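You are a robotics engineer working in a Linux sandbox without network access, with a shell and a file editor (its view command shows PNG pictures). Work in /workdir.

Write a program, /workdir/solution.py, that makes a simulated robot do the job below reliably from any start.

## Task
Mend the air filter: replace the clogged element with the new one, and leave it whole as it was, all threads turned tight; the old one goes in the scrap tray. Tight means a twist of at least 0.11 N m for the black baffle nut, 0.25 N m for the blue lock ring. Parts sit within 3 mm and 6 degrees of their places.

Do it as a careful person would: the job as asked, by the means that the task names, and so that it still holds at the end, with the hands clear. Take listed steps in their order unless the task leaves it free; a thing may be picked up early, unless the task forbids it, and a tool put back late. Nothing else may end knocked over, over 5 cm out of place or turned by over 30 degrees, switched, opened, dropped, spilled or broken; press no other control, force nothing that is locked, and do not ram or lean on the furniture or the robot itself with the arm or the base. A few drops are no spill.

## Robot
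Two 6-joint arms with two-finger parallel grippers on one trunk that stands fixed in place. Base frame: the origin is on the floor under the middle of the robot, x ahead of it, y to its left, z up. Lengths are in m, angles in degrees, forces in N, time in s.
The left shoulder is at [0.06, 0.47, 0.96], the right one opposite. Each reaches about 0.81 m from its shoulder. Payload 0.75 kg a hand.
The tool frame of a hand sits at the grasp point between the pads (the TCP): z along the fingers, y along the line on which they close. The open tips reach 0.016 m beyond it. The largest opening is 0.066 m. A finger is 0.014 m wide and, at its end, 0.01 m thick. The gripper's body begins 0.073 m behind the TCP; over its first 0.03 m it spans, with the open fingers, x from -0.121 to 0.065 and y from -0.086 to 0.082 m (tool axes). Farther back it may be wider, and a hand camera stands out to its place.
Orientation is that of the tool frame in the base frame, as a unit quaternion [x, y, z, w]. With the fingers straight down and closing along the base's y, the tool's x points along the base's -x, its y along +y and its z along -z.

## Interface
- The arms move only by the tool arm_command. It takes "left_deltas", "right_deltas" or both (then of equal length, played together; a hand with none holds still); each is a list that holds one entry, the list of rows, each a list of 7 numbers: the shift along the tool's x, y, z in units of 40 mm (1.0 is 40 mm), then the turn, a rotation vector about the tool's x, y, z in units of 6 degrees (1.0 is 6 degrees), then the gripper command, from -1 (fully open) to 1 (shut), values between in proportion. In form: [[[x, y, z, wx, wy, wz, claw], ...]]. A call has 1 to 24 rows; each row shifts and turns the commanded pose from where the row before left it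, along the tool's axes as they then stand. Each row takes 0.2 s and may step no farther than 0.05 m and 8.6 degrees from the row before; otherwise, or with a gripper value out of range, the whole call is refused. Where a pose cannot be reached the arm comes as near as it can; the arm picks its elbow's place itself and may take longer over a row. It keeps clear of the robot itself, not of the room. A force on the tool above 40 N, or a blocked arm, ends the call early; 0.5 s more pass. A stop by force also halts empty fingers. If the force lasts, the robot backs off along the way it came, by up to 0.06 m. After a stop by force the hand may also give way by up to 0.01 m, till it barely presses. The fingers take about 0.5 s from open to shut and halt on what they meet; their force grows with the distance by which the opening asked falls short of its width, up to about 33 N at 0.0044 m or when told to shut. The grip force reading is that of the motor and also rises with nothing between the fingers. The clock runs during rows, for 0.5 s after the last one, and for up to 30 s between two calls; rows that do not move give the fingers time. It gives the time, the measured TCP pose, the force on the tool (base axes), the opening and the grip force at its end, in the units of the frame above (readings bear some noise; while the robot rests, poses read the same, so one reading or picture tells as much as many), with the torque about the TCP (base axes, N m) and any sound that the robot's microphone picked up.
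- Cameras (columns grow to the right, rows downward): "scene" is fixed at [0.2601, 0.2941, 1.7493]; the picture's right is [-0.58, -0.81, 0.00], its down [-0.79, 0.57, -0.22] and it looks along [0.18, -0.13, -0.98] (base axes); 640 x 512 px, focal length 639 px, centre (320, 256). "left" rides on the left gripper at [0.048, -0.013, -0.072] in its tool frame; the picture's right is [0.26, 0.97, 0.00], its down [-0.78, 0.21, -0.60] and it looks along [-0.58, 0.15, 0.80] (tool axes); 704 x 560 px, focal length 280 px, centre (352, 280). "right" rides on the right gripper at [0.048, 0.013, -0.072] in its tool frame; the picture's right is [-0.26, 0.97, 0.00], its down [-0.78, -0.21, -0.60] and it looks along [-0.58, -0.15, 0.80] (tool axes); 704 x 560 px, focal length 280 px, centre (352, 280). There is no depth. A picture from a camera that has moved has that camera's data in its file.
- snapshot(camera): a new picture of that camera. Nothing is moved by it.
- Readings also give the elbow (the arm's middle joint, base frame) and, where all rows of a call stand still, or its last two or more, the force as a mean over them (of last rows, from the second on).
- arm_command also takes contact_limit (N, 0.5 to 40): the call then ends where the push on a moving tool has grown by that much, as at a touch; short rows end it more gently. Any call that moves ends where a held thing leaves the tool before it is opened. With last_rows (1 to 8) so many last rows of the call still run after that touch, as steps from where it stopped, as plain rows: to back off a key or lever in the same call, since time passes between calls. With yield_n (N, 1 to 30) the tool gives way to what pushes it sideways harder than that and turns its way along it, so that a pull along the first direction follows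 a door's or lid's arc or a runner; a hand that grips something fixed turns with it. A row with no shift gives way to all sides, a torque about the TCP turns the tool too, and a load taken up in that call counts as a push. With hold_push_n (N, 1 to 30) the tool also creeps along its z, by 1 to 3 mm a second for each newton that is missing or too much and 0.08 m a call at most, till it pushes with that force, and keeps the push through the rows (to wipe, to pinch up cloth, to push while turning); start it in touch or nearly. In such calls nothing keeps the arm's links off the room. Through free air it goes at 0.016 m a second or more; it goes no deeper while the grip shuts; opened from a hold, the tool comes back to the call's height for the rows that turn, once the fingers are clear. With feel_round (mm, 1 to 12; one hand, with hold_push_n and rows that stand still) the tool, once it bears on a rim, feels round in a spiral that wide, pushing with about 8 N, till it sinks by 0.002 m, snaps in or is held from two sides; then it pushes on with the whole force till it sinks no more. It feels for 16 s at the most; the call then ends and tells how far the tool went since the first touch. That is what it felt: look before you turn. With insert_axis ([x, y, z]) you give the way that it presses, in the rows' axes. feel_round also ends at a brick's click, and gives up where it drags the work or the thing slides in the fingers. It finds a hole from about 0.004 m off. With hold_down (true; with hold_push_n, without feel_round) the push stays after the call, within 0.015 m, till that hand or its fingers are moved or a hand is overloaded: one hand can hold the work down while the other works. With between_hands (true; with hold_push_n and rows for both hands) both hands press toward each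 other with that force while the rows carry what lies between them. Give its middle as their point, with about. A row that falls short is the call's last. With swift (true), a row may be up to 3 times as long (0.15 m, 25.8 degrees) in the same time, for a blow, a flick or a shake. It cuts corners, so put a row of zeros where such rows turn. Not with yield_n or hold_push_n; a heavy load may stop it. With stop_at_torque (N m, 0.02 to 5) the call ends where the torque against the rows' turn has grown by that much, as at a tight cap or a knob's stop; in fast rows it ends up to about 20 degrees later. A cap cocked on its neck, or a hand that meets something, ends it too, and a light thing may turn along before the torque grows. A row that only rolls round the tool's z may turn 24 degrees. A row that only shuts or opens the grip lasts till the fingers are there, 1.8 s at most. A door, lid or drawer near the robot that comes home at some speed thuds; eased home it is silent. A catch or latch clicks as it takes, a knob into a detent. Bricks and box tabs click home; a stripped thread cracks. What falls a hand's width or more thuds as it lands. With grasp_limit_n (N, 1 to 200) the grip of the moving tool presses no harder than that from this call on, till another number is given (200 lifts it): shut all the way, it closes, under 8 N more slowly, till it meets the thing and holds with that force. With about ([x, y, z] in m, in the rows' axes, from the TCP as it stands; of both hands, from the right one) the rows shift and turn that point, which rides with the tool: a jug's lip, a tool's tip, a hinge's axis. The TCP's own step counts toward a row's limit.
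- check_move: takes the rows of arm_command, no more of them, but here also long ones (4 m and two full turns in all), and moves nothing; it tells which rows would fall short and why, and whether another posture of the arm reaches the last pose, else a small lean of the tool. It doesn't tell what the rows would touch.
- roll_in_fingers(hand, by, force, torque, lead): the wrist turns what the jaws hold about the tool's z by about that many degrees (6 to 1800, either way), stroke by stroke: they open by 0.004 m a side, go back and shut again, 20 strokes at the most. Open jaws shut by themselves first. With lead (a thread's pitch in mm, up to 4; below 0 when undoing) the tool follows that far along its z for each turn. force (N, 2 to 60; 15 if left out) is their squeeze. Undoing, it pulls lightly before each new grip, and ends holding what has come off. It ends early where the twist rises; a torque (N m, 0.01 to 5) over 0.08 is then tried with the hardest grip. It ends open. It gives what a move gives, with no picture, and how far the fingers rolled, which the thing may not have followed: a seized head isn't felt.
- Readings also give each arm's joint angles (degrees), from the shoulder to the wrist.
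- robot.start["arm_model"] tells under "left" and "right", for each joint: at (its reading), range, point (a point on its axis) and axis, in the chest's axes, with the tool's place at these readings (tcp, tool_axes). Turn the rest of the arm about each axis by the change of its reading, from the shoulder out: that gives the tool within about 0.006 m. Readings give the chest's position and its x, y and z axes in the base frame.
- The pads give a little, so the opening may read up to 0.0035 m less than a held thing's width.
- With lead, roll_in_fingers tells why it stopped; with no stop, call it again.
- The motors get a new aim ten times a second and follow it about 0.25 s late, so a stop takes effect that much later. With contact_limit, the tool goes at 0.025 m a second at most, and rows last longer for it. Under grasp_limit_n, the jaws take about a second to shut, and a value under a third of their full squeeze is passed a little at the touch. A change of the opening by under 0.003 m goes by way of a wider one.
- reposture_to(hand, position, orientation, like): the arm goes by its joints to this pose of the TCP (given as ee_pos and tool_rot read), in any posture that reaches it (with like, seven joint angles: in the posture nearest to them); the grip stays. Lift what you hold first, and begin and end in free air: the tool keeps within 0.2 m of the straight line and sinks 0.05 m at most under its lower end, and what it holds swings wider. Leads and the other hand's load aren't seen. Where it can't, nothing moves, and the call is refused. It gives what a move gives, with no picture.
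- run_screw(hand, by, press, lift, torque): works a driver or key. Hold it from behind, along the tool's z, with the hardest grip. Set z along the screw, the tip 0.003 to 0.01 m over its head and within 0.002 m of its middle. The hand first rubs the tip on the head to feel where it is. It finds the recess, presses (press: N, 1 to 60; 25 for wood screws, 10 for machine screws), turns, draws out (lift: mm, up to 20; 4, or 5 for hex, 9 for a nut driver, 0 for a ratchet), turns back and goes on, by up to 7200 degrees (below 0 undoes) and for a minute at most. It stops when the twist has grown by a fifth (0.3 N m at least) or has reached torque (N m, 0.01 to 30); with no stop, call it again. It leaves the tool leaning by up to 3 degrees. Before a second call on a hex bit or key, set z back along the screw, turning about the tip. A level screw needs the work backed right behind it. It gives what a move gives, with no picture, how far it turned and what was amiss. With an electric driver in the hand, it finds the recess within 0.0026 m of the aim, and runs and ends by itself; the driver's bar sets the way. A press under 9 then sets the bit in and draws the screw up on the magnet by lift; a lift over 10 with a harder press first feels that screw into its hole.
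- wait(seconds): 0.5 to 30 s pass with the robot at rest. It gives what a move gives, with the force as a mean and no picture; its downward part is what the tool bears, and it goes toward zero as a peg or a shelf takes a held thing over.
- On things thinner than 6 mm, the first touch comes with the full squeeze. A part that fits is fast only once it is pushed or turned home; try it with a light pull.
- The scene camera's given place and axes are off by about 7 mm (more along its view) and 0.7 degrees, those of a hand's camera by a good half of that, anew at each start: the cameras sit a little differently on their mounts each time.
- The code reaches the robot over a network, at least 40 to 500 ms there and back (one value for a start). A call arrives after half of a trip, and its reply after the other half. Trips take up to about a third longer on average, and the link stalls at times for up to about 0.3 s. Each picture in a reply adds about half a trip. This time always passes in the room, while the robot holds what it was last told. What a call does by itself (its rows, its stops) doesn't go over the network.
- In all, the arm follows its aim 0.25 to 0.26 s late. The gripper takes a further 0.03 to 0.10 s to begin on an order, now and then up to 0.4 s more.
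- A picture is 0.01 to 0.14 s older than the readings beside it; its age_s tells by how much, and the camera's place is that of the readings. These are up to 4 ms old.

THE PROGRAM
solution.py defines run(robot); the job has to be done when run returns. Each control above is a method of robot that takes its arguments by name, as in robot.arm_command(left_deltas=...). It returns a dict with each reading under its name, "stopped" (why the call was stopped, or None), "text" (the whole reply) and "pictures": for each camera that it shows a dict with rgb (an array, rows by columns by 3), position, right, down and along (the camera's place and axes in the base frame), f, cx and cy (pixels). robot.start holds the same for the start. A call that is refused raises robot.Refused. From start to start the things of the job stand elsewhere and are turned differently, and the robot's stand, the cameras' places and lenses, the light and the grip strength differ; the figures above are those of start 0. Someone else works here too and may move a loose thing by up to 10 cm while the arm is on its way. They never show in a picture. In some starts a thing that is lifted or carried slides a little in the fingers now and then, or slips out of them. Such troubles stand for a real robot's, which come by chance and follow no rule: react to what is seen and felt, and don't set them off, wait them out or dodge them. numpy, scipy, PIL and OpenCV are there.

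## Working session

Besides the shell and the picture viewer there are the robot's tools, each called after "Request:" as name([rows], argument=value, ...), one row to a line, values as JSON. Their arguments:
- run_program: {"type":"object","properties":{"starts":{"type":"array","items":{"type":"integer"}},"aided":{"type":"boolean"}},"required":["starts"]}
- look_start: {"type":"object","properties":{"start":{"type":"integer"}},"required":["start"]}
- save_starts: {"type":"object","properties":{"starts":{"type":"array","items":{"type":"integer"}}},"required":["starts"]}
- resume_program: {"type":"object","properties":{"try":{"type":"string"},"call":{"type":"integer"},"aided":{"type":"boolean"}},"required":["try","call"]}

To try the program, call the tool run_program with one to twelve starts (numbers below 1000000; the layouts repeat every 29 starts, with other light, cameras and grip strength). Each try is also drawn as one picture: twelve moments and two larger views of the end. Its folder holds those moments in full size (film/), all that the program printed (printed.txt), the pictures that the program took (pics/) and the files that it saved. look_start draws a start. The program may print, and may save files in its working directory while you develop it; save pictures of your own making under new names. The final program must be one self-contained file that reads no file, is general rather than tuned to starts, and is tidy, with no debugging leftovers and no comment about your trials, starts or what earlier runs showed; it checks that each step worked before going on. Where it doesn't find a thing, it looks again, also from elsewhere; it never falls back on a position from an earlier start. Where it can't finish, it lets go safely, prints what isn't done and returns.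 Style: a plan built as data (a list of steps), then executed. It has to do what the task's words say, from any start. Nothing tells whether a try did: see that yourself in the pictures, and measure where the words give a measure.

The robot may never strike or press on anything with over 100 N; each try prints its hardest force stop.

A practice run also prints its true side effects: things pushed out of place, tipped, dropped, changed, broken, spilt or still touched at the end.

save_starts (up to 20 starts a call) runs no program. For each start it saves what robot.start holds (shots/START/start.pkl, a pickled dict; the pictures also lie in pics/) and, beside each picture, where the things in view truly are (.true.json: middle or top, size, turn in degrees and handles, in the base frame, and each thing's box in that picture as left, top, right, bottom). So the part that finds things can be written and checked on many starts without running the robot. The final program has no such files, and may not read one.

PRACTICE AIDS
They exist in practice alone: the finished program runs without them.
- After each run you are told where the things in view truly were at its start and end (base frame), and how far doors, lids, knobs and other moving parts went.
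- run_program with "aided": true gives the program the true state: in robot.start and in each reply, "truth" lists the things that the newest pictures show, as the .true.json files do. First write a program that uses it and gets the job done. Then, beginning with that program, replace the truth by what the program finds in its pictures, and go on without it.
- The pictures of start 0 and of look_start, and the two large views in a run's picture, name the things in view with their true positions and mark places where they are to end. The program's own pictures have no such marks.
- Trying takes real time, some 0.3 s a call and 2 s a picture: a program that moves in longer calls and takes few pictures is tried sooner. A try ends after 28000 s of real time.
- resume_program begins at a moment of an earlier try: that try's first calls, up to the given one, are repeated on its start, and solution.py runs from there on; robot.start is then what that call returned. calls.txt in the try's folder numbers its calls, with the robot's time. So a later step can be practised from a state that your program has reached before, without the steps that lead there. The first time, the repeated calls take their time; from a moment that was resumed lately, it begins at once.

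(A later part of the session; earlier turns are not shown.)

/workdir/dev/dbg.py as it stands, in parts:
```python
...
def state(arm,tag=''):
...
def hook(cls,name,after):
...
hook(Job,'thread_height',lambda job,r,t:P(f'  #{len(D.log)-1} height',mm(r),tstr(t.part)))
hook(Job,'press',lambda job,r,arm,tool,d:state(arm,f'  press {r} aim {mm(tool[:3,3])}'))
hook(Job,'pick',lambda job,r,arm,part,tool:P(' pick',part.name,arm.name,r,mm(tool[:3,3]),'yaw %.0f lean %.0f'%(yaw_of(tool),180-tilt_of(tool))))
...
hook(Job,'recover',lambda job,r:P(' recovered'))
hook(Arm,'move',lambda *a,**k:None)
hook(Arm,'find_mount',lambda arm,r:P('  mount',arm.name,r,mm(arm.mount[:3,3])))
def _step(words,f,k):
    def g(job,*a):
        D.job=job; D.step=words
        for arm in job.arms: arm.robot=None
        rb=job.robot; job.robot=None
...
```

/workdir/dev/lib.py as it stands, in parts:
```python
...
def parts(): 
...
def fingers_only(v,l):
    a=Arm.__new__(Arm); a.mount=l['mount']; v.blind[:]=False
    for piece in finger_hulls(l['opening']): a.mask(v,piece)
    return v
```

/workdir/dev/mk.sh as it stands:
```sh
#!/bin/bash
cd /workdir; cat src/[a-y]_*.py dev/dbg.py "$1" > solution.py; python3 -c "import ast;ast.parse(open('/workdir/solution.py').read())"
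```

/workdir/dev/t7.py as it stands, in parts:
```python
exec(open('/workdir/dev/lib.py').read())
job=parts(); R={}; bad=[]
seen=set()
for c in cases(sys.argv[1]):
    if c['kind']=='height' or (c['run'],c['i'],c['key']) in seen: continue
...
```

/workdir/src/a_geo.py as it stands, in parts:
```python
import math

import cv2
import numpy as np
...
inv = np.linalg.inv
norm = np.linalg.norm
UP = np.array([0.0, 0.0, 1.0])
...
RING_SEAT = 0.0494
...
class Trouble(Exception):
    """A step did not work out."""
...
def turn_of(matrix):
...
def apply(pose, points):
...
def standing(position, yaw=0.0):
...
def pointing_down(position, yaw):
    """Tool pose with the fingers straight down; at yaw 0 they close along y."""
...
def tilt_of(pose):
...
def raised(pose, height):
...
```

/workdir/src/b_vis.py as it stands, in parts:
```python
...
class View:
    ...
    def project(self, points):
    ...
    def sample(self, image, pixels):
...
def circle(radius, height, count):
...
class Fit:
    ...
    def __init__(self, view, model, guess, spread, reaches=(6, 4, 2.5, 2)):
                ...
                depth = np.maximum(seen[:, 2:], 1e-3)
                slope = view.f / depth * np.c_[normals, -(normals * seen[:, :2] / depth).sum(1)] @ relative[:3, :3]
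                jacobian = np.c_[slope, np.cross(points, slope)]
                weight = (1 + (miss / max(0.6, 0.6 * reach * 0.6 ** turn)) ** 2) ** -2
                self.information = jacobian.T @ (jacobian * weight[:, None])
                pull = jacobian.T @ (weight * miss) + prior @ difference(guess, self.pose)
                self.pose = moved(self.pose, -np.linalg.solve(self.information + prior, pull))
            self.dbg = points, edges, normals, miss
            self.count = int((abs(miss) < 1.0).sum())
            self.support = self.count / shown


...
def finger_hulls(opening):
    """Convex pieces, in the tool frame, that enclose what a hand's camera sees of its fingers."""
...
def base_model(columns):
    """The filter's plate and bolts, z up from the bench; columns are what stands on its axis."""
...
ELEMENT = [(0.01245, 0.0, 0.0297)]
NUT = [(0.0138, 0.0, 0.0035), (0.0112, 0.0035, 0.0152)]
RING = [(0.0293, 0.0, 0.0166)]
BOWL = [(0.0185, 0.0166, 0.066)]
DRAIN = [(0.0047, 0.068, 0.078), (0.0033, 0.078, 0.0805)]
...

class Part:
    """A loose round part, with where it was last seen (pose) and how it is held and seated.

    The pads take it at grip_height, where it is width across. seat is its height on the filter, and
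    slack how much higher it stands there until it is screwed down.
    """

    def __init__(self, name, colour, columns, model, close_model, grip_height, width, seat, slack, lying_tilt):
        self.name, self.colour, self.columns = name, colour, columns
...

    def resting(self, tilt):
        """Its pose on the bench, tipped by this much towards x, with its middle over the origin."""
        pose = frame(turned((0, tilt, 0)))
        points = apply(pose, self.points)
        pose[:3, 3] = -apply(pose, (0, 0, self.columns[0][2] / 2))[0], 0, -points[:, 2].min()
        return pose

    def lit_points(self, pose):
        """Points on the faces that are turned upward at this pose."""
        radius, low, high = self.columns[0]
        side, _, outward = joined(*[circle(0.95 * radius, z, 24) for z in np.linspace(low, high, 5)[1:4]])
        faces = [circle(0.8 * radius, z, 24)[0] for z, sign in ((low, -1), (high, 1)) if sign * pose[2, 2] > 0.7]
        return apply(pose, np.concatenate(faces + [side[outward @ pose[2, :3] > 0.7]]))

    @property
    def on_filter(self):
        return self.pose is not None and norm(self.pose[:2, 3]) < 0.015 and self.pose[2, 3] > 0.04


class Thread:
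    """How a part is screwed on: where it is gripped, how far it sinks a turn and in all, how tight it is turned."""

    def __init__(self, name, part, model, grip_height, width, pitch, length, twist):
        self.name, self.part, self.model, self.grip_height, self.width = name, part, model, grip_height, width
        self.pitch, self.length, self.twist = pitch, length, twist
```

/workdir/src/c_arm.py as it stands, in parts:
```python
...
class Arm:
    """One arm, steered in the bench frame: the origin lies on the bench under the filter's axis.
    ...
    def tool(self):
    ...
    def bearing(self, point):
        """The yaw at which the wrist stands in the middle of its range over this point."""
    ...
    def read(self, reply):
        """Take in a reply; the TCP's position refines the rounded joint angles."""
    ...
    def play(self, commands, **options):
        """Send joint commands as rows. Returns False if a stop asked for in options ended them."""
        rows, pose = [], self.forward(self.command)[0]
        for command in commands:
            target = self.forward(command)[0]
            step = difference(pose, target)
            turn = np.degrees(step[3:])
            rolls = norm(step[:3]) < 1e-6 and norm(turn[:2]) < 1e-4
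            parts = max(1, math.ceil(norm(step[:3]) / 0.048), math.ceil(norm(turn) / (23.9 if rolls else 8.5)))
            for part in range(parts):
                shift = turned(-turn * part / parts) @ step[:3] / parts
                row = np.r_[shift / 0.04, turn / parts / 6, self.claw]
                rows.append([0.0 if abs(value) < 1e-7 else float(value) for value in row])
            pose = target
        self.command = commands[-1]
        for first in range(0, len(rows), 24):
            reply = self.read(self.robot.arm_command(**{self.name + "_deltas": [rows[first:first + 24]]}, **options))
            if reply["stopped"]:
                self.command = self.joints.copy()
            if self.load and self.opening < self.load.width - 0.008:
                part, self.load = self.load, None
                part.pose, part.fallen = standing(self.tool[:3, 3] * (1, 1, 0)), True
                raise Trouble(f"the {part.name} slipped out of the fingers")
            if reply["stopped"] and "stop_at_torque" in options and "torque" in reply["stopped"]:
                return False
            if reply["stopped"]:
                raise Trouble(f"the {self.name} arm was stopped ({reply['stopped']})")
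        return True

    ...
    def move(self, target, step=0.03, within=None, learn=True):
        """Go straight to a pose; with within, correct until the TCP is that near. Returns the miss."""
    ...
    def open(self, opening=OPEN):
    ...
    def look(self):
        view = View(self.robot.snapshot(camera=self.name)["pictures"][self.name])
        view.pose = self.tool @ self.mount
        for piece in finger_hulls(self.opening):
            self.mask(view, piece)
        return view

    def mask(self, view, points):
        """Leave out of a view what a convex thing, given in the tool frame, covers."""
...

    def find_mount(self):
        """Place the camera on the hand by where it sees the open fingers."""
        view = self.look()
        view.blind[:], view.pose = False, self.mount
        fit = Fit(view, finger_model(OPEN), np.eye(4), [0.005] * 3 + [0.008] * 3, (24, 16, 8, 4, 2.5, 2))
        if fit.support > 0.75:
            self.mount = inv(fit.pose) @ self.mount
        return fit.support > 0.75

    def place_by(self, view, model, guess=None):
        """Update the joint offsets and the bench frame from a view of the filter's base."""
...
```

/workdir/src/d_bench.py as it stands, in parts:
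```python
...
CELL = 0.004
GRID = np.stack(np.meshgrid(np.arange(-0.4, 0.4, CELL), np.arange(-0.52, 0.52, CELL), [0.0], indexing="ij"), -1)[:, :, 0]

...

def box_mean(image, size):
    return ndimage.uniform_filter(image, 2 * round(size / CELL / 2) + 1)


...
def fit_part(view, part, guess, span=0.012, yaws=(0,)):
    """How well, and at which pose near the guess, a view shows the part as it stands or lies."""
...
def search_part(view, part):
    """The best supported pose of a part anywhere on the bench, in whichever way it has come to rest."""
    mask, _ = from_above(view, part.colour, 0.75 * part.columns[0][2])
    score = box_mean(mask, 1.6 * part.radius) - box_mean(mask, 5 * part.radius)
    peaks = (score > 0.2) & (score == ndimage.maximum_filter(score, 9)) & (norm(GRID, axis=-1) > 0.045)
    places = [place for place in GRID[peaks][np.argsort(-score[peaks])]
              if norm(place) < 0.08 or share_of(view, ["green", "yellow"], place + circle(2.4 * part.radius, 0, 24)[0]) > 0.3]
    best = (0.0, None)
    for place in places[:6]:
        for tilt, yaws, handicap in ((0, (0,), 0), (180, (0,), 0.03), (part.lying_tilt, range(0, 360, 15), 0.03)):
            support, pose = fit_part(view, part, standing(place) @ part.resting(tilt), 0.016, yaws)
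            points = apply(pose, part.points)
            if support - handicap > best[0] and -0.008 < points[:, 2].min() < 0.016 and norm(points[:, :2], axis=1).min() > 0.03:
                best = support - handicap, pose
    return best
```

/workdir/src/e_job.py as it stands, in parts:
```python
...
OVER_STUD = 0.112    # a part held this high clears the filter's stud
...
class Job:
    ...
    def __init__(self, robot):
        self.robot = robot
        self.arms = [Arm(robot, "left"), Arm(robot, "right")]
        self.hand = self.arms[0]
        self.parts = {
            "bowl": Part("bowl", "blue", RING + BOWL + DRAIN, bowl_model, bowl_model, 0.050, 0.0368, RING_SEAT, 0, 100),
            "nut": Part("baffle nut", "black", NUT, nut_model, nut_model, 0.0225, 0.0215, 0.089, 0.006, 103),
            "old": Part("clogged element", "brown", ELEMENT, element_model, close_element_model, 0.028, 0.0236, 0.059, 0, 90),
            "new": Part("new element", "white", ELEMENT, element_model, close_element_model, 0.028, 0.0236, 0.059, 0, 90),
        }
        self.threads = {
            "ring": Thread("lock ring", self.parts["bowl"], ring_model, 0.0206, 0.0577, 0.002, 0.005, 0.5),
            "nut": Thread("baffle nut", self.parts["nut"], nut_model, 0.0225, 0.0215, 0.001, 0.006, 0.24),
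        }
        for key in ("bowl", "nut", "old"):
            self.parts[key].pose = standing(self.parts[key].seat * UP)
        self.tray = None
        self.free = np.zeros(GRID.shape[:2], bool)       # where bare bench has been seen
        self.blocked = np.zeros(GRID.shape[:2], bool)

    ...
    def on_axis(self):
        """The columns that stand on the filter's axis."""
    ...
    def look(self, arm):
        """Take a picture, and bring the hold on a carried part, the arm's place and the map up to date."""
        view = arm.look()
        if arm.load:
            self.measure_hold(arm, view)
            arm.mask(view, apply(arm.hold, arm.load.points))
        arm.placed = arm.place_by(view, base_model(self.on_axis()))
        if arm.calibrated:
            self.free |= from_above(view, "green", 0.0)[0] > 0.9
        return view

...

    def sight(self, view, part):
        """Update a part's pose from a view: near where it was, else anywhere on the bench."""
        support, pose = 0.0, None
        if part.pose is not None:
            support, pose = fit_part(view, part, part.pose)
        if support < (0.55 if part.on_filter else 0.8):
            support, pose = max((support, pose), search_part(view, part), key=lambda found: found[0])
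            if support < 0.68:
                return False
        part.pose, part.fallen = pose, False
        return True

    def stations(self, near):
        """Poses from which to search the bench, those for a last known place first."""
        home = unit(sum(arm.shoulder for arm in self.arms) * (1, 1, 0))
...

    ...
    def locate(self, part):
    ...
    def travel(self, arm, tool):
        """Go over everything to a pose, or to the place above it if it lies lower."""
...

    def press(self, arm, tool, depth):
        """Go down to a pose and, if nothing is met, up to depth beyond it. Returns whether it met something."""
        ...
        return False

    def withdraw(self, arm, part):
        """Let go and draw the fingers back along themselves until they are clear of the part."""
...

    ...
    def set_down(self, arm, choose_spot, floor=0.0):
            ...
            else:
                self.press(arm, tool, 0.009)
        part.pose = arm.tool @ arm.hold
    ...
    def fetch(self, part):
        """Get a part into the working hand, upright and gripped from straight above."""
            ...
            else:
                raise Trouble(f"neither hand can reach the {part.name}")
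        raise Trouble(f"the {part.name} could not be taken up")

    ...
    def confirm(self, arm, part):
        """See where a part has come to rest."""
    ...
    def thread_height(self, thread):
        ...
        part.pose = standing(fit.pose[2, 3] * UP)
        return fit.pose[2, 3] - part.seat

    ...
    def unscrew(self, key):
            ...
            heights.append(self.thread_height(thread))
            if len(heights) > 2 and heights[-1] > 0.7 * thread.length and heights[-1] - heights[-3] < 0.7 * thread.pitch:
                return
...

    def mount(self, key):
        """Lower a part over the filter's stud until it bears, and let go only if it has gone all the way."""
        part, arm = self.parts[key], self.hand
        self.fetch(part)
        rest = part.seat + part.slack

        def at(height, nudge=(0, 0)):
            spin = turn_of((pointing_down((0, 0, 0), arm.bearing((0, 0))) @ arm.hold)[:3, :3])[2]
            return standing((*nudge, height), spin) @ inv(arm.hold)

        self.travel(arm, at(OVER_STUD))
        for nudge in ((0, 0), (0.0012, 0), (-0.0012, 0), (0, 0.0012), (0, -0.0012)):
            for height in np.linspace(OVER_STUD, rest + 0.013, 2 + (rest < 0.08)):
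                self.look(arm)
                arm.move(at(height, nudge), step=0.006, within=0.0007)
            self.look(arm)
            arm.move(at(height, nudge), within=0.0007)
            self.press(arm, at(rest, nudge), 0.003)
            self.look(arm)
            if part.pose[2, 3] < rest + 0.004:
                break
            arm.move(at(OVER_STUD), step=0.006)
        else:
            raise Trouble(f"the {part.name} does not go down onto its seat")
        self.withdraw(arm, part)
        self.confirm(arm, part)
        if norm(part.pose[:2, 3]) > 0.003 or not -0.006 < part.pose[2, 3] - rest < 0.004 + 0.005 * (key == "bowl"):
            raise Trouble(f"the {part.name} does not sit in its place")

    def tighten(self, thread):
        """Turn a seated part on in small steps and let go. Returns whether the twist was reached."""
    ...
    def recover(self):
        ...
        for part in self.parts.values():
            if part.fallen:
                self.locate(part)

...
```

View /tmp/m.png

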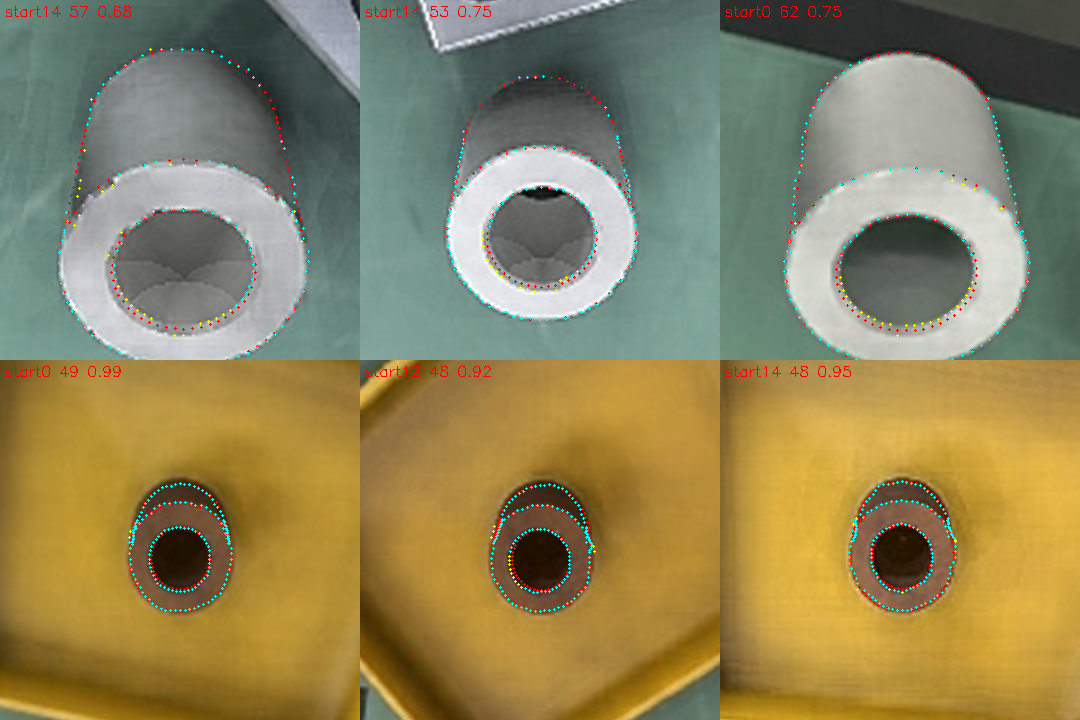

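```bash
cd /workdir; python3 - <<'E'
s=open('src/b_vis.py').read()
s=s.replace("self.count = int((abs(miss) < 1.0).sum())","self.count = int((abs(miss) < np.maximum(1.0, 0.0005 * view.f / depth[:, 0])).sum())")
a=s.index("class Part:"); b=s.index("    def resting(self")
s=s[:a]+'''@dataclass(eq=False)
class Part:
    """A loose round part. Heights are those of its underside."""

    name: str
    colour: str
    columns: list
    model: object            # its outlines against the bench ...
    close_model: object      # ... and in the fingers or on the filter
    grip_height: float       # of the TCP above its underside
    width: float             # between the pads
    lying_tilt: float
    rest: float              # its height when set on the filter
    leeway: float            # how far off that place it may seem when it sits there
    sink: float = 0.0        # how much farther the hand goes down once it rests
    pose: object = None      # where it was last seen
    lost: bool = False

    def __post_init__(self):
        self.radius, self.height = self.columns[0][0], self.columns[-1][2]
        self.points = np.concatenate([circle(radius, z, 16)[0] for radius, *ends in self.columns for z in ends])

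'''+s[b:]
s=s[:s.index('class Thread:')]+'''    @property
    def sits(self):
        return (norm(self.pose[:2, 3]) < self.leeway and -0.008 < self.pose[2, 3] - self.rest < self.leeway
                and tilt_of(self.pose) < 6)


@dataclass
class Thread:
    """How a part is screwed on."""

    name: str
    part: Part
    model: object
    grip_height: float
    width: float
    pitch: float
    seat: float              # the part's height when screwed home
    twist: float             # the wrist's reading that shows it tight, with a margin for friction
'''
s=s.replace('''> 0.04


    @property''','''> 0.04

    @property''')
open('src/b_vis.py','w').write(s)
s=open('src/a_geo.py').read()
s=s.replace("import math\n","import math\nfrom dataclasses import dataclass\n")
open('src/a_geo.py','w').write(s)

s=open('src/d_bench.py').read()
s=s.replace('''    score = box_mean(mask, 1.6 * part.radius) - box_mean(mask, 5 * part.radius)
''','''    if part.colour == "white":
        mask *= 1 - view.sample(covered(view, PLATE), view.project(GRID + 0.75 * part.height * UP))
    score = box_mean(mask, 1.6 * part.radius) - box_mean(mask, 5 * part.radius)
''')
s=s.replace("(score > 0.2)","(score > 0.15)")
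s=s.replace('''def box_mean(''','''def covered(view, points):
    """The mask of what a convex thing covers in a view."""
    hull = cv2.convexHull(np.clip(view.project(points), -3000, 3000).astype(np.int32))
    return cv2.dilate(cv2.fillConvexPoly(np.zeros(view.blind.shape, np.float32), hull, 1), np.ones((7, 7), np.uint8))


def box_mean(''')
s=s.replace('''GRID = np.stack(''','''PLATE = np.array([(x, y, z) for x in (-0.05, 0.05) for y in (-0.07, 0.07) for z in (0, 0.008)])
GRID = np.stack(''')
open('src/d_bench.py','w').write(s)

s=open('src/c_arm.py').read()
s=s.replace("""                part.pose, part.fallen = standing(self.tool[:3, 3] * (1, 1, 0)), True
""","""                x, y, _ = self.tool[:3, 3]
                part.pose, part.lost = standing((x, y, part.rest * (math.hypot(x, y) < 0.015))), True
""")
a=s.index("        for piece in finger_hulls(self.opening):"); b=s.index("    def find_mount")
s=s[:a]+'''        for piece in finger_hulls(self.opening):
            view.blind |= covered(view, apply(self.tool, piece)) > 0
        return view

'''+s[b:]
open('src/c_arm.py','w').write(s)

s=open('src/e_job.py').read()
a=s.index("        self.parts = {"); b=s.index("        self.tray = None")
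s=s[:a]+'''        element = dict(grip_height=0.028, width=0.0236, lying_tilt=90, rest=0.059, leeway=0.003)
        self.parts = {
            "bowl": Part("bowl", "blue", RING + BOWL + DRAIN, bowl_model, bowl_model,
                         grip_height=0.050, width=0.0368, lying_tilt=100, rest=0.0544, leeway=0.0035, sink=0.005),
            "nut": Part("baffle nut", "black", NUT, nut_model, nut_model,
                        grip_height=0.021, width=0.0215, lying_tilt=103, rest=0.095, leeway=0.0014),
            "old": Part("clogged element", "brown", ELEMENT, element_model, close_element_model, **element),
            "new": Part("new element", "white", ELEMENT, element_model, close_element_model, **element),
        }
        self.threads = {
            "ring": Thread("lock ring", self.parts["bowl"], ring_model,
                           grip_height=0.0206, width=0.0577, pitch=0.002, seat=RING_SEAT, twist=0.5),
            "nut": Thread("baffle nut", self.parts["nut"], nut_model,
                          grip_height=0.0225, width=0.0215, pitch=0.001, seat=0.089, twist=0.24),
        }
        for thread in self.threads.values():
            thread.part.pose = standing(thread.seat * UP)
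        self.parts["old"].pose = standing(element["rest"] * UP)
'''+s[b:]
s=s.replace("            arm.mask(view, apply(arm.hold, arm.load.points))","            view.blind |= covered(view, apply(arm.load.pose, arm.load.points)) > 0")
s=s.replace("""        arm.placed = arm.place_by(view, base_model(self.on_axis()))
""","""        arm.placed = arm.place_by(view, base_model(self.on_axis()))
        if arm.load:
            arm.load.pose = arm.tool @ arm.hold
""")
a=s.index("    def sight(self"); b=s.index("    def stations")
s=s[:a]+'''    def sight(self, view, part):
        """Update a part's pose from a view: near where it was, else anywhere on the bench or on the filter."""
        found = [(0.0, None)] if part.pose is None else [fit_part(view, part, part.pose)]
        if found[0][0] < (0.6 if part.on_filter else 0.8):
            found.append(search_part(view, part))
            if part.lost:
                found += [fit_part(view, part, standing((part.rest + extra) * UP)) for extra in (0, 0.005, 0.01)]
        support, pose = max(found, key=lambda fit: fit[0])
        if support < 0.5 or support < 0.62 and pose[2, 3] < 0.04:
            return False
        part.pose, part.lost = pose, False
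        return True

'''+s[b:]
a=s.index("    def press(self"); b=s.index("    def withdraw")
s=s[:a]+'''    def press(self, arm, tool, step):
        """Go down to a pose, and on beyond it by a few such steps until something holds the hand up."""
        for depth in np.arange(4) * step + step - 0.001:
            if arm.move(raised(tool, -depth), step=0.003, learn=False)[2] < -0.001 - 0.65 * step:
                return

'''+s[b:]
s=s.replace("self.press(arm, tool, 0.009)","self.press(arm, tool, 0.0035)")
s=s.replace("return fit.pose[2, 3] - part.seat","return fit.pose[2, 3] - thread.seat")
s=s.replace("0.7 * thread.length and","0.6 * (thread.part.rest - thread.seat) and")
s=s.replace("""            else:
                raise Trouble(f"neither hand""","""            else:
                part.lost = True
                raise Trouble(f"neither hand""")
s=s.replace("""            if part.fallen:
                self.locate(part)""","""            if part.lost:
                self.confirm(min(self.arms, key=lambda arm: norm(arm.tool[:3, 3] - part.pose[:3, 3])), part)""")
a=s.index("    def mount(self"); b=s.index("    def tighten")
s=s[:a]+'''    def mount(self, key):
        """Lower a part over the filter's stud until it bears, and let go only when it is seen to sit there."""
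        part, arm = self.parts[key], self.hand
        self.fetch(part)

        def at(height, nudge=(0, 0)):
            spin = turn_of((pointing_down((0, 0, 0), arm.bearing((0, 0))) @ arm.hold)[:3, :3])[2]
            return standing((*nudge, height), spin) @ inv(arm.hold)

        self.travel(arm, at(OVER_STUD))
        for nudge in ((0, 0), (0, 0), (0.0015, 0), (-0.0015, 0), (0, 0.0015), (0, -0.0015)):
            for height in np.linspace(OVER_STUD, part.rest + 0.008, 3):
                self.look(arm)
                arm.move(at(height, nudge), step=0.006, within=0.0008)
            self.press(arm, at(part.rest - part.sink, nudge), 0.0015)
            self.look(arm)
            if part.sits:
                break
            arm.move(raised(arm.tool, OVER_STUD - part.pose[2, 3]), step=0.006)
        else:
            raise Trouble(f"the {part.name} does not go down onto its seat")
        self.withdraw(arm, part)
        part.lost = True
        self.confirm(arm, part)
        if not part.on_filter or part.pose[2, 3] > part.rest + 0.004:
            raise Trouble(f"the {part.name} does not stay in its place")

'''+s[b:]
open('src/e_job.py','w').write(s)

s=open('dev/lib.py').read()
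s=s.replace("    for piece in finger_hulls(l['opening']): a.mask(v,piece)","    for piece in finger_hulls(l['opening']): v.blind|=covered(v,apply(v.pose@inv(l['mount']),piece))>0")
open('dev/lib.py','w').write(s)
s=open('dev/dbg.py').read()
s=s.replace("f'  press {r} aim","f'  press aim")
s=s.replace("hook(Arm,'move',lambda *a,**k:None)","""hook(Arm,'move',lambda *a,**k:None)
_play=Arm.play
def play(arm,*a,**k):
    try: return _play(arm,*a,**k)
    except Trouble as e: state(arm,'  STOP'); raise
Arm.play=play""")
open('dev/dbg.py','w').write(s)
E
sed -i 's/^for c in cases(sys.argv\[1\]):/for n,c in enumerate(cases(sys.argv[1])):/; s/        if g\[0\]==.B.:/        if g[0]=="B" and (c["run"]!="018_start14" or n%8==0):/; s/s2<.68/s2<.62/' dev/t7.py; time python3 dev/t7.py '018*'
```

```text
('bowl', 'Bmid') 9 z 3.4±0.7 xy 0.5 s 0.94 low [0.88 0.92 0.93 0.93]
('bowl', 'Bnear') 2 z 1.9±0.0 xy 0.5 s 0.87 low [0.82 0.92]
('bowl', 'Ffar') 44 z -4.0±2.4 xy 5.0 s 0.77 low [0.56 0.56 0.6  0.61]
('bowl', 'Fmid') 83 z -0.4±2.6 xy 0.8 s 0.74 low [0.54 0.56 0.58 0.58]
('bowl', 'Fnear') 6 z 0.0±0.4 xy 0.3 s 0.70 low [0.67 0.67 0.68 0.7 ]
('bowl', 'hold') 47 z 1.2±1.2 xy 1.0 s 0.78 low [0.62 0.66 0.66 0.69]
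('new', 'Bfar') 83 z 2.5±1.7 xy 1.1 s 0.88 low [0.71 0.74 0.75 0.81]
('new', 'Bmid') 54 z 2.3±0.9 xy 0.6 s 0.89 low [0.83 0.85 0.86 0.86]
('new', 'Bnear') 64 z 1.3±0.6 xy 0.7 s 0.81 low [0.71 0.71 0.72 0.73]
('new', 'Fnear') 3 z 0.6±0.3 xy 0.4 s 0.89 low [0.87 0.88 0.91]
('nut', 'Bmid') 4 z 4.4±0.9 xy 0.7 s 1.00 low [1. 1. 1. 1.]
('nut', 'Bnear') 12 z 2.3±0.7 xy 0.7 s 0.99 low [0.86 0.99 1.   1.  ]
('nut', 'Fnear') 17 z 1.7±0.6 xy 0.4 s 0.91 low [0.86 0.87 0.89 0.89]
('old', 'Bmid') 5 z -8.0±1.9 xy 2.1 s 0.94 low [0.88 0.92 0.96 0.96]
('old', 'Fmid') 4 z -0.4±0.3 xy 0.4 s 0.89 low [0.87 0.87 0.91 0.92]
('old', 'Fnear') 11 z 0.3±0.4 xy 0.2 s 0.93 low [0.87 0.88 0.89 0.92]
('old', 'hold') 1 z -0.4±0.0 xy 0.2 s 0.93 low [0.93]
13
('018_start0', 6, 'new', '0.71 0.37 d0.45', ([174.7, -278.0, 15.5], 90))
('018_start0', 62, 'new', '0.85 0.26 d0.11', ([279.5, 27.5, 13.2], 89))
('018_start14', 5, 'new', '0.91 0.29 d0.31', ([-142.0, -73.8, -2.0], 0))
('018_start14', 74, 'new', '0.83 0.41 d0.30', ([205.0, -69.1, 13.7], 90))
('018_start14', 90, 'new', '0.85 0.47 d0.30', ([200.3, -55.6, 11.9], 83))
('018_start14', 130, 'new', '0.86 0.35 d0.29', ([278.5, 166.2, 14.6], 88))
('018_start14', 146, 'new', '0.88 0.40 d0.22', ([34.1, -444.7, -0.3], 0))
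('018_start14', 154, 'new', '0.83 0.31 d0.29', ([280.6, 165.8, 14.8], 89))
('018_start14', 162, 'new', '0.87 0.41 d0.22', ([204.5, -69.8, 12.6], 91))
('018_start14', 170, 'new', '0.95 0.34 d0.30', ([213.5, -13.9, 12.5], 87))
('018_start2', 5, 'new', '0.95 0.40 d0.28', ([-61.0, -241.4, 13.4], 89))
('018_start3', 63, 'new', '0.87 0.46 d0.31', ([296.2, 350.9, 16.0], 90))
('018_start3', 93, 'new', '0.81 0.42 d0.31', ([385.3, -26.2, 13.1], 89))
real	4m13.702s
user	4m11.894s
sys	0m1.647s
```

```bash
cd /workdir && ls . src dev runs | head -120 && wc -l src/*.py && cat src/a_geo.py src/b_vis.py
```

```text
.:
dev
pics
runs
shots
solution.py
src
start0

dev:
crop.py
dbg.py
e1.py
e2.py
e3.py
e4.py
e5.py
lib.py
lib0.py
m1.png
m2.png
mk.sh
mont.py
obs.pkl
obs4.pkl
res1.pkl
show.py
t1.py
t2.py
t3.py
t4.py
t5.py
t6.py
t7.py
v0.py
v1.py
x0.py
x1.py
x2.py
x3.py

runs:
003_start0
004_start7
005_start1
006_start0
006_start10
006_start13
006_start19
007_start19
008_start19
009_start15
010_start15
010_start19
010_start44
011_start15
012_start15
013_start15
014_start15
015_start15
016_start15
017_start15
018_start0
018_start1
018_start12
018_start14
018_start2
018_start3
019_start1
020_start15

src:
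a_geo.py
b_vis.py
c_arm.py
d_bench.py
e_job.py
f_run.py
   89 src/a_geo.py
  375 src/b_vis.py
  243 src/c_arm.py
  102 src/d_bench.py
  547 src/e_job.py
   46 src/f_run.py
 1402 total
import math
from dataclasses import dataclass

import cv2
import numpy as np
from scipy import ndimage
from scipy.spatial.transform import Rotation

inv = np.linalg.inv
norm = np.linalg.norm
UP = np.array([0.0, 0.0, 1.0])
JOINTS = [0, 1, 3, 4, 5, 6]      # the third of the seven readings is a dummy
TIP = 0.016                      # the fingertips reach this far beyond the TCP
OPEN = 0.066
BENCH_HEIGHTS = np.arange(0.68, 0.81, 0.03)      # the levels at which the filter is sought
RING_SEAT = 0.0494
BENCH_GREEN = np.array([108, 137, 116], np.float32)


class Trouble(Exception):
    """A step did not work out."""


# ---------------------------------------------------------------- geometry

def frame(rotation=None, origin=(0, 0, 0)):
    pose = np.eye(4)
    pose[:3, 3] = origin
    if rotation is not None:
        pose[:3, :3] = rotation
    return pose


def turned(vector):
    """Rotation matrix of a rotation vector in degrees."""
    return cv2.Rodrigues(np.radians(np.asarray(vector, float)))[0]


def turn_of(matrix):
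    return Rotation.from_matrix(matrix).as_rotvec(degrees=True)


def apply(pose, points):
    return np.asarray(points) @ pose[:3, :3].T + pose[:3, 3]


def unit(vector):
    return vector / np.maximum(norm(vector, axis=-1, keepdims=True), 1e-12)


def wrap(degrees):
    return (degrees + 180) % 360 - 180


def standing(position, yaw=0.0):
    return frame(turned((0, 0, yaw)), position)


def pointing_down(position, yaw):
    """Tool pose with the fingers straight down; at yaw 0 they close along y."""
    return frame(turned((0, 0, yaw)) @ np.diag([-1.0, 1.0, -1.0]), position)


def yaw_of(tool):
    return math.degrees(math.atan2(-tool[0, 1], tool[1, 1]))


def tilt_of(pose):
    return math.degrees(math.acos(np.clip(pose[2, 2], -1, 1)))


def raised(pose, height):
    return frame(origin=height * UP) @ pose


def tipped(pose, vector):
    """The pose turned about its own origin by a rotation vector in the outer axes."""
    return frame(turned(vector) @ pose[:3, :3], pose[:3, 3])


def difference(a, b):
    """Shift (m) and turn (rad) that take pose a to pose b, in a's axes."""
    step = inv(a) @ b
    return np.r_[step[:3, 3], np.radians(turn_of(step[:3, :3]))]


def moved(pose, step):
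    return pose @ frame(turned(np.degrees(step[3:])), step[:3])


# ---------------------------------------------------------------- pictures

def is_bench(rgb):
    red, green, blue = cv2.split(cv2.blur(rgb, (3, 3)))
    level = (red + green + blue) / 3 + 10
    return (green - (red + blue) / 2 > 0.1 * level) & (green - red > 0.09 * level) & (level > 45)


class View:
    """A picture, balanced on the bench's green, with its camera's pose.

    channel holds the images in which edges are sought, colour the masks by which things are spotted.
    """

    def __init__(self, picture):
        self.rgb = np.asarray(picture["rgb"])
        self.f, self.centre = picture["f"], np.array([picture["cx"], picture["cy"]])
        axes = np.stack([picture["right"], picture["down"], picture["along"]], 1)
        self.pose = frame(Rotation.from_matrix(axes).as_matrix(), picture["position"])
        self.blind = np.zeros(self.rgb.shape[:2], bool)
        rgb = self.rgb.astype(np.float32)
        bench = is_bench(rgb)
        if bench.mean() > 0.02:
            rgb *= BENCH_GREEN / np.median(rgb[bench], 0)
            bench = is_bench(rgb)
        red, green, blue = cv2.split(rgb)
        light = (red + green + blue) / 3
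        share = 110 / (light + 10)
        self.channel = {
            "any": rgb * 0.6,
            "dark": -light,
            "grey": ((red + blue) / 2 - green) * share,
            "blue": (blue - (red + green) / 2) * share,
            "yellow": (np.minimum(red, green) - blue) * share,
        }
        neutral = ~bench & (abs(red - blue) * share < 22)
        masks = {
            "green": bench,
            "white": neutral & (light > 110),
            "black": neutral & (light < 85),
            "brown": ((red - green) * share > 14) & (light < 100) & (self.channel["yellow"] < 48),
            "blue": self.channel["blue"] > 25,
            "yellow": self.channel["yellow"] > 48,
        }
        self.colour = {name: mask.astype(np.float32) for name, mask in masks.items()}

    def pixels(self, points):
        """Pixels of points given in the camera's frame."""
        return self.centre + self.f * points[..., :2] / np.maximum(points[..., 2:], 1e-3)

    def project(self, points):
        return self.pixels(apply(inv(self.pose), points))

    def on_level(self, pixel, height):
        """Where the ray through a pixel meets the level plane at that height."""
        ray = self.pose[:3, :3] @ np.r_[(np.asarray(pixel) - self.centre) / self.f, 1]
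        return self.pose[:3, 3] + ray * (height - self.pose[2, 3]) / min(ray[2], -1e-3)

    def sees(self, pixels):
        rows, columns = self.blind.shape
        u, v = pixels[..., 0], pixels[..., 1]
        inside = (u > 3) & (v > 3) & (u < columns - 3) & (v < rows - 3)
        return inside & ~self.blind[np.clip(v, 0, rows - 1).astype(int), np.clip(u, 0, columns - 1).astype(int)]

    def sample(self, image, pixels):
        flat = (pixels.reshape(len(pixels), -1, 2) - 0.5).astype(np.float32)
        values = cv2.remap(image, flat[..., 0], flat[..., 1], cv2.INTER_LINEAR, borderMode=cv2.BORDER_REPLICATE)
        return values.reshape(pixels.shape[:-1] + image.shape[2:])


# An outline is (points, tangents, outward directions). A model maps the camera's place, in the
# thing's own frame, to a list of (channel, outline); the channel falls off in the outward direction.

def segment(start, end, outward, count):
    start, end = np.array(start, float), np.array(end, float)
    along = (np.arange(count)[:, None] + 0.5) / count
    return start + along * (end - start), np.tile(unit(end - start), (count, 1)), np.tile(outward, (count, 1)) * 1.0


def circle(radius, height, count):
    angle = np.arange(count) * 2 * np.pi / count
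    out = np.stack([np.cos(angle), np.sin(angle), 0 * angle], 1)
    return out * radius + height * UP, np.cross(UP, out), out


def joined(*outlines):
    return tuple(np.concatenate(column) for column in zip(*outlines))


def where(outline, keep):
    return tuple(column[keep] for column in outline)


def facing(outline, eye):
    return ((eye - outline[0]) * outline[2]).sum(1) > 0


def cylinder(eye, radius, low, high, count):
    """The silhouette of a cylinder that stands on the z axis."""
    pieces = []
    for height, sign in ((low, -1), (high, 1)):
        rim = circle(radius, height, count)
        points, tangents, outward = where(rim, facing(rim, eye) != (sign * (eye[2] - height) > 0))
        pieces.append((points, tangents, unit(outward + sign * UP)))
    if norm(eye[:2]) > 1.2 * radius:
        for sign in (-1, 1):
            angle = math.atan2(eye[1], eye[0]) + sign * math.acos(radius / norm(eye[:2]))
            out = np.array([math.cos(angle), math.sin(angle), 0])
            pieces.append(segment(out * radius + low * UP, out * radius + high * UP, out,
                                  math.ceil(count * (high - low) / (10 * radius))))
    return joined(*pieces)


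def visible(eye, outline, columns, beyond=0.0):
    """The part of an outline that no column (radius, low, high) hides; with beyond 1, nor backs."""
    points = outline[0]
    hidden = np.zeros(len(points), bool)
    ray = eye - points
    rise = np.where(abs(ray[:, 2]) < 1e-6, 1e-6, ray[:, 2])
    nearest = -(points[:, :2] * ray[:, :2]).sum(1) / np.maximum((ray[:, :2] ** 2).sum(1), 1e-12)
    for radius, low, high in columns:
        first, last = np.sort(np.clip([(low - points[:, 2]) / rise, (high - points[:, 2]) / rise], -beyond, 1), 0)
        closest = points[:, :2] + np.clip(nearest, first, last)[:, None] * ray[:, :2]
        hidden |= (norm(closest, axis=1) < radius) & (last > first)
    return where(outline, ~hidden)


def silhouette(eye, columns, count):
    return joined(*[visible(eye, cylinder(eye, *column, count), [other for other in columns if other != column], 1.0)
                    for column in columns])


def find_edges(view, channel, pixels, normals, reach):
    """Offsets along the normals to the strongest nearby fall of a channel, and where one was found."""
    steps = np.arange(-reach - 1.5, reach + 1.51, 0.5)
    sideways = normals[:, ::-1] * (-1, 1)
    probes = (pixels[:, None, None] + steps[:, None, None] * normals[:, None, None]
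              + np.array([-1, 0, 1])[:, None] * sideways[:, None, None])
    profile = view.sample(view.channel[channel], probes).mean(2)
    fall, steps = profile[:, :-4] - profile[:, 4:], steps[2:-2]
    if channel == "any":
        fall = np.sqrt(8 * norm(fall, axis=2))
    peak = (fall[:, 1:-1] >= fall[:, :-2]) & (fall[:, 1:-1] > fall[:, 2:])
    score = np.where(peak, (fall * np.exp(-0.5 * (steps / (0.8 * reach + 1)) ** 2))[:, 1:-1], -1e9)
    row, best = np.arange(len(pixels)), score.argmax(1) + 1
    before, top, after = fall[row, best - 1], fall[row, best], fall[row, best + 1]
    offset = steps[best] + 0.25 * (before - after) / np.minimum(before - 2 * top + after, -1e-6)
    return offset, peak[row, best - 1] & (top > 5)


def outline_in(view, relative, outline):
    """The pixels and outward normals of an outline's part that the view shows, and its points."""
    points, tangents, outward = outline
    pixels = view.pixels(apply(relative, points))
    normals = unit(view.pixels(apply(relative, points + 1e-4 * tangents)) - pixels)[:, ::-1] * (1, -1)
    normals *= np.sign(((view.pixels(apply(relative, points + 1e-4 * outward)) - pixels) * normals).sum(1))[:, None]
    keep = view.sees(pixels)
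    return pixels[keep], normals[keep], points[keep]


class Fit:
    """The pose at which a model's outlines lie on a picture's edges.

    spread is how far (m, m, m, rad, rad, rad in the thing's own axes) the pose may lie from the
    guess; support is the share of the outline in view that was found, count its number of points.
    """

    def __init__(self, view, model, guess, spread, reaches=(6, 4, 2.5, 2)):
        camera = inv(view.pose)
        prior = np.diag((0.4 / np.asarray(spread, float)) ** 2)
        self.pose, self.support, self.count, self.information = guess, 0.0, 0, np.zeros((6, 6))
        for reach in reaches:
            relative, found, shown = camera @ self.pose, [], 0
            for channel, outline in model(inv(relative)[:3, 3]):
                pixels, normals, points = outline_in(view, relative, outline)
                if len(pixels):
                    offset, good = find_edges(view, channel, pixels, normals, reach)
                    found.append(where((points, pixels + offset[:, None] * normals, normals), good))
                    shown += len(pixels)
            if not found:
                return
            points, edges, normals = joined(*found)
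            for turn in range(5):
                relative = camera @ self.pose
                seen = apply(relative, points)
                miss = ((view.pixels(seen) - edges) * normals).sum(1)
                depth = np.maximum(seen[:, 2:], 1e-3)
                slope = view.f / depth * np.c_[normals, -(normals * seen[:, :2] / depth).sum(1)] @ relative[:3, :3]
                jacobian = np.c_[slope, np.cross(points, slope)]
                weight = (1 + (miss / max(0.6, 0.6 * reach * 0.6 ** turn)) ** 2) ** -2
                self.information = jacobian.T @ (jacobian * weight[:, None])
                pull = jacobian.T @ (weight * miss) + prior @ difference(guess, self.pose)
                self.pose = moved(self.pose, -np.linalg.solve(self.information + prior, pull))
            self.dbg = points, edges, normals, miss
            self.count = int((abs(miss) < np.maximum(1.0, 0.0005 * view.f / depth[:, 0])).sum())
            self.support = self.count / shown


def sweep(view, model, guess, span, step, yaws=(0,), band=0.003):
    """The level shift and turn of a guess at which the model's outlines show the most contrast."""
    line = np.arange(-span, span + 1e-9, step)
    shifts = np.array([(x, y, 0) for x in line for y in line])
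    blur = max(0.6, 0.4 * step * view.f / norm(guess[:3, 3] - view.pose[:3, 3]))
    smooth, best = {}, (-np.inf, guess)
    for yaw in yaws:
        pose = frame(turned((0, 0, yaw)) @ guess[:3, :3], guess[:3, 3])
        score = np.zeros(len(shifts))
        for channel, outline in model(apply(inv(pose), view.pose[:3, 3])):
            points, _, outward = where(outline, slice(None, None, 3))
            if len(points) == 0 or channel == "any":
                continue
            if channel not in smooth:
                smooth[channel] = cv2.GaussianBlur(view.channel[channel], (0, 0), blur)
            inner, outer = (view.project(apply(pose, points + sign * band * outward) + shifts[:, None])
                            for sign in (-1, 1))
            contrast = view.sample(smooth[channel], inner) - view.sample(smooth[channel], outer)
            score += (np.clip(contrast, -20, 20) * view.sees(outer) * view.sees(inner)).sum(1)
        if score.max() > best[0]:
            best = score.max(), frame(origin=shifts[score.argmax()]) @ pose
    return best[1]


# ---------------------------------------------------------------- shapes

def finger_model(opening):
    """The three straight edges of each finger's silhouette, in the tool frame."""
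    lines = []
    for side in (-1, 1):
        heel = np.array([-0.0022, side * opening / 2, TIP])
        back = np.array([-0.362, side * 0.1, -1])
        shoulder = np.array([0.0077, side * (opening / 2 + 0.0019), TIP])
        ridge = np.array([0.198, side * 0.44, -1])
        lines += [segment(heel + (0.0015, 0, 0), heel + (0.0088, 0, 0), (0, 0, 1), 14),
                  segment(heel + 0.002 * back, heel + 0.04 * back, (-1, 0, 0), 40),
                  segment(shoulder + 0.003 * ridge, shoulder + 0.02 * ridge, (1, 0, 0), 30)]
    return lambda eye: [("dark", joined(*lines))]


def finger_hulls(opening):
    """Convex pieces, in the tool frame, that enclose what a hand's camera sees of its fingers."""
    pieces = []
    for side in (-1, 1):
        corners = [(-0.0022, 0, TIP), (0.0081, 0, TIP), (0.0081, 0.002, TIP), (-0.0022, 0.002, TIP),
                   (-0.024, 0.006, -0.044), (0.02, 0.006, -0.044), (0.02, 0.029, -0.044), (-0.024, 0.029, -0.044)]
        pieces.append(np.array([(x, side * (opening / 2 + y), z) for x, y, z in corners]))
    return pieces


def base_model(columns):
    """The filter's plate and bolts, z up from the bench; columns are what stands on its axis."""
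    corners = [(0.05, -0.07), (0.05, 0.07), (-0.05, 0.07), (-0.05, -0.07)]
    outward = [(1, 0, 0), (0, 1, 0), (-1, 0, 0), (0, -1, 0)]
    plate = joined(*[segment((*corners[k], 0.008), (*corners[(k + 1) % 4], 0.008), outward[k], 40) for k in range(4)])
    columns = [(0.041, 0, 0.048), (0.027, 0.04, 0.061), *columns]

    def model(eye):
        bolts = []
        for place in ((x, y, 0) for x in (-0.039, 0.039) for y in (-0.059, 0.059)):
            points, tangents, out = cylinder(eye - place, 0.0048, 0.0093, 0.0132, 20)
            bolts.append((points + place, tangents, out))
        return [("grey", visible(eye, plate, columns)), ("dark", visible(eye, joined(*bolts), columns))]
    return model


def hand_points(opening):
    """Points, in the tool frame, on the parts of a hand that could meet something."""
    points = [(x, y, -0.073) for x in np.linspace(-0.121, 0.065, 11) for y in (-0.03, 0, 0.03)]
    points += [(x, y, -0.073) for x in (-0.035, 0, 0.035) for y in np.linspace(-0.086, 0.086, 9)]
    for back in (0, 0.015, 0.03, 0.045, 0.06):
        points += [(x * (0.007 + 0.25 * back), side * (opening / 2 + y), TIP - back)
                   for x in (-1, 1) for y in (0, 0.008 + 0.4 * back) for side in (-1, 1)]
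    return np.array(points)


# Round things are stacks of columns (radius, low, high), z up from the middle of the underside.
ELEMENT = [(0.01245, 0.0, 0.0297)]
NUT = [(0.0138, 0.0, 0.0035), (0.0112, 0.0035, 0.0152)]
RING = [(0.0293, 0.0, 0.0166)]
BOWL = [(0.0185, 0.0166, 0.066)]
DRAIN = [(0.0047, 0.068, 0.078), (0.0033, 0.078, 0.0805)]


def element_model(eye, channel="grey"):
    radius, low, high = ELEMENT[0]
    parts = [(channel, silhouette(eye, ELEMENT, 64))]
    for end, sign in ((low, -1), (high, 1)):
        if sign * (eye[2] - end) > 0.3 * norm(eye[:2]):
            rim = circle(radius, end, 64)
            parts.append(("any", joined(where(rim, facing(rim, eye)), circle(0.0072, end, 48))))
    return parts


def close_element_model(eye):
    return element_model(eye, "any")


def nut_model(eye):
    parts = [("dark", silhouette(eye, NUT, 64))]
    if eye[2] > 0.5 * norm(eye[:2]):
        parts.append(("dark", circle(0.0033, NUT[1][2], 16)))
    return parts


def ring_model(eye):
    parts = [("blue", visible(eye, silhouette(eye, RING, 96), [(0.021, 0.0176, 0.07)] + DRAIN))]
    if eye[2] > 0.5 * norm(eye[:2]):
        lip = circle(0.0192, RING[0][2], 48)
        points, tangents, outward = where(lip, facing(lip, eye))
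        parts.append(("blue", (points, tangents, -outward)))
    return parts


def bowl_model(eye):
    return ring_model(eye) + [("yellow", silhouette(eye, DRAIN, 24))]


@dataclass(eq=False)
class Part:
    """A loose round part. Heights are those of its underside."""

    name: str
    colour: str
    columns: list
    model: object            # its outlines against the bench ...
    close_model: object      # ... and in the fingers or on the filter
    grip_height: float       # of the TCP above its underside
    width: float             # between the pads
    lying_tilt: float
    rest: float              # its height when set on the filter
    leeway: float            # how far off that place it may seem when it sits there
    sink: float = 0.0        # how much farther the hand goes down once it rests
    pose: object = None      # where it was last seen
    lost: bool = False

    def __post_init__(self):
        self.radius, self.height = self.columns[0][0], self.columns[-1][2]
        self.points = np.concatenate([circle(radius, z, 16)[0] for radius, *ends in self.columns for z in ends])

    def resting(self, tilt):
        """Its pose on the bench, tipped by this much towards x, with its middle over the origin."""
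        pose = frame(turned((0, tilt, 0)))
        points = apply(pose, self.points)
        pose[:3, 3] = -apply(pose, (0, 0, self.columns[0][2] / 2))[0], 0, -points[:, 2].min()
        return pose

    def lit_points(self, pose):
        """Points on the faces that are turned upward at this pose."""
        radius, low, high = self.columns[0]
        side, _, outward = joined(*[circle(0.95 * radius, z, 24) for z in np.linspace(low, high, 5)[1:4]])
        faces = [circle(0.8 * radius, z, 24)[0] for z, sign in ((low, -1), (high, 1)) if sign * pose[2, 2] > 0.7]
        return apply(pose, np.concatenate(faces + [side[outward @ pose[2, :3] > 0.7]]))

    @property
    def on_filter(self):
        return self.pose is not None and norm(self.pose[:2, 3]) < 0.015 and self.pose[2, 3] > 0.04

    @property
    def sits(self):
        return (norm(self.pose[:2, 3]) < self.leeway and -0.008 < self.pose[2, 3] - self.rest < self.leeway
                and tilt_of(self.pose) < 6)


@dataclass
class Thread:
    """How a part is screwed on."""

    name: str
    part: Part
    model: object
    grip_height: float
    width: float
    pitch: float
    seat: float              # the part's height when screwed home
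    twist: float             # the wrist's reading that shows it tight, with a margin for friction
```

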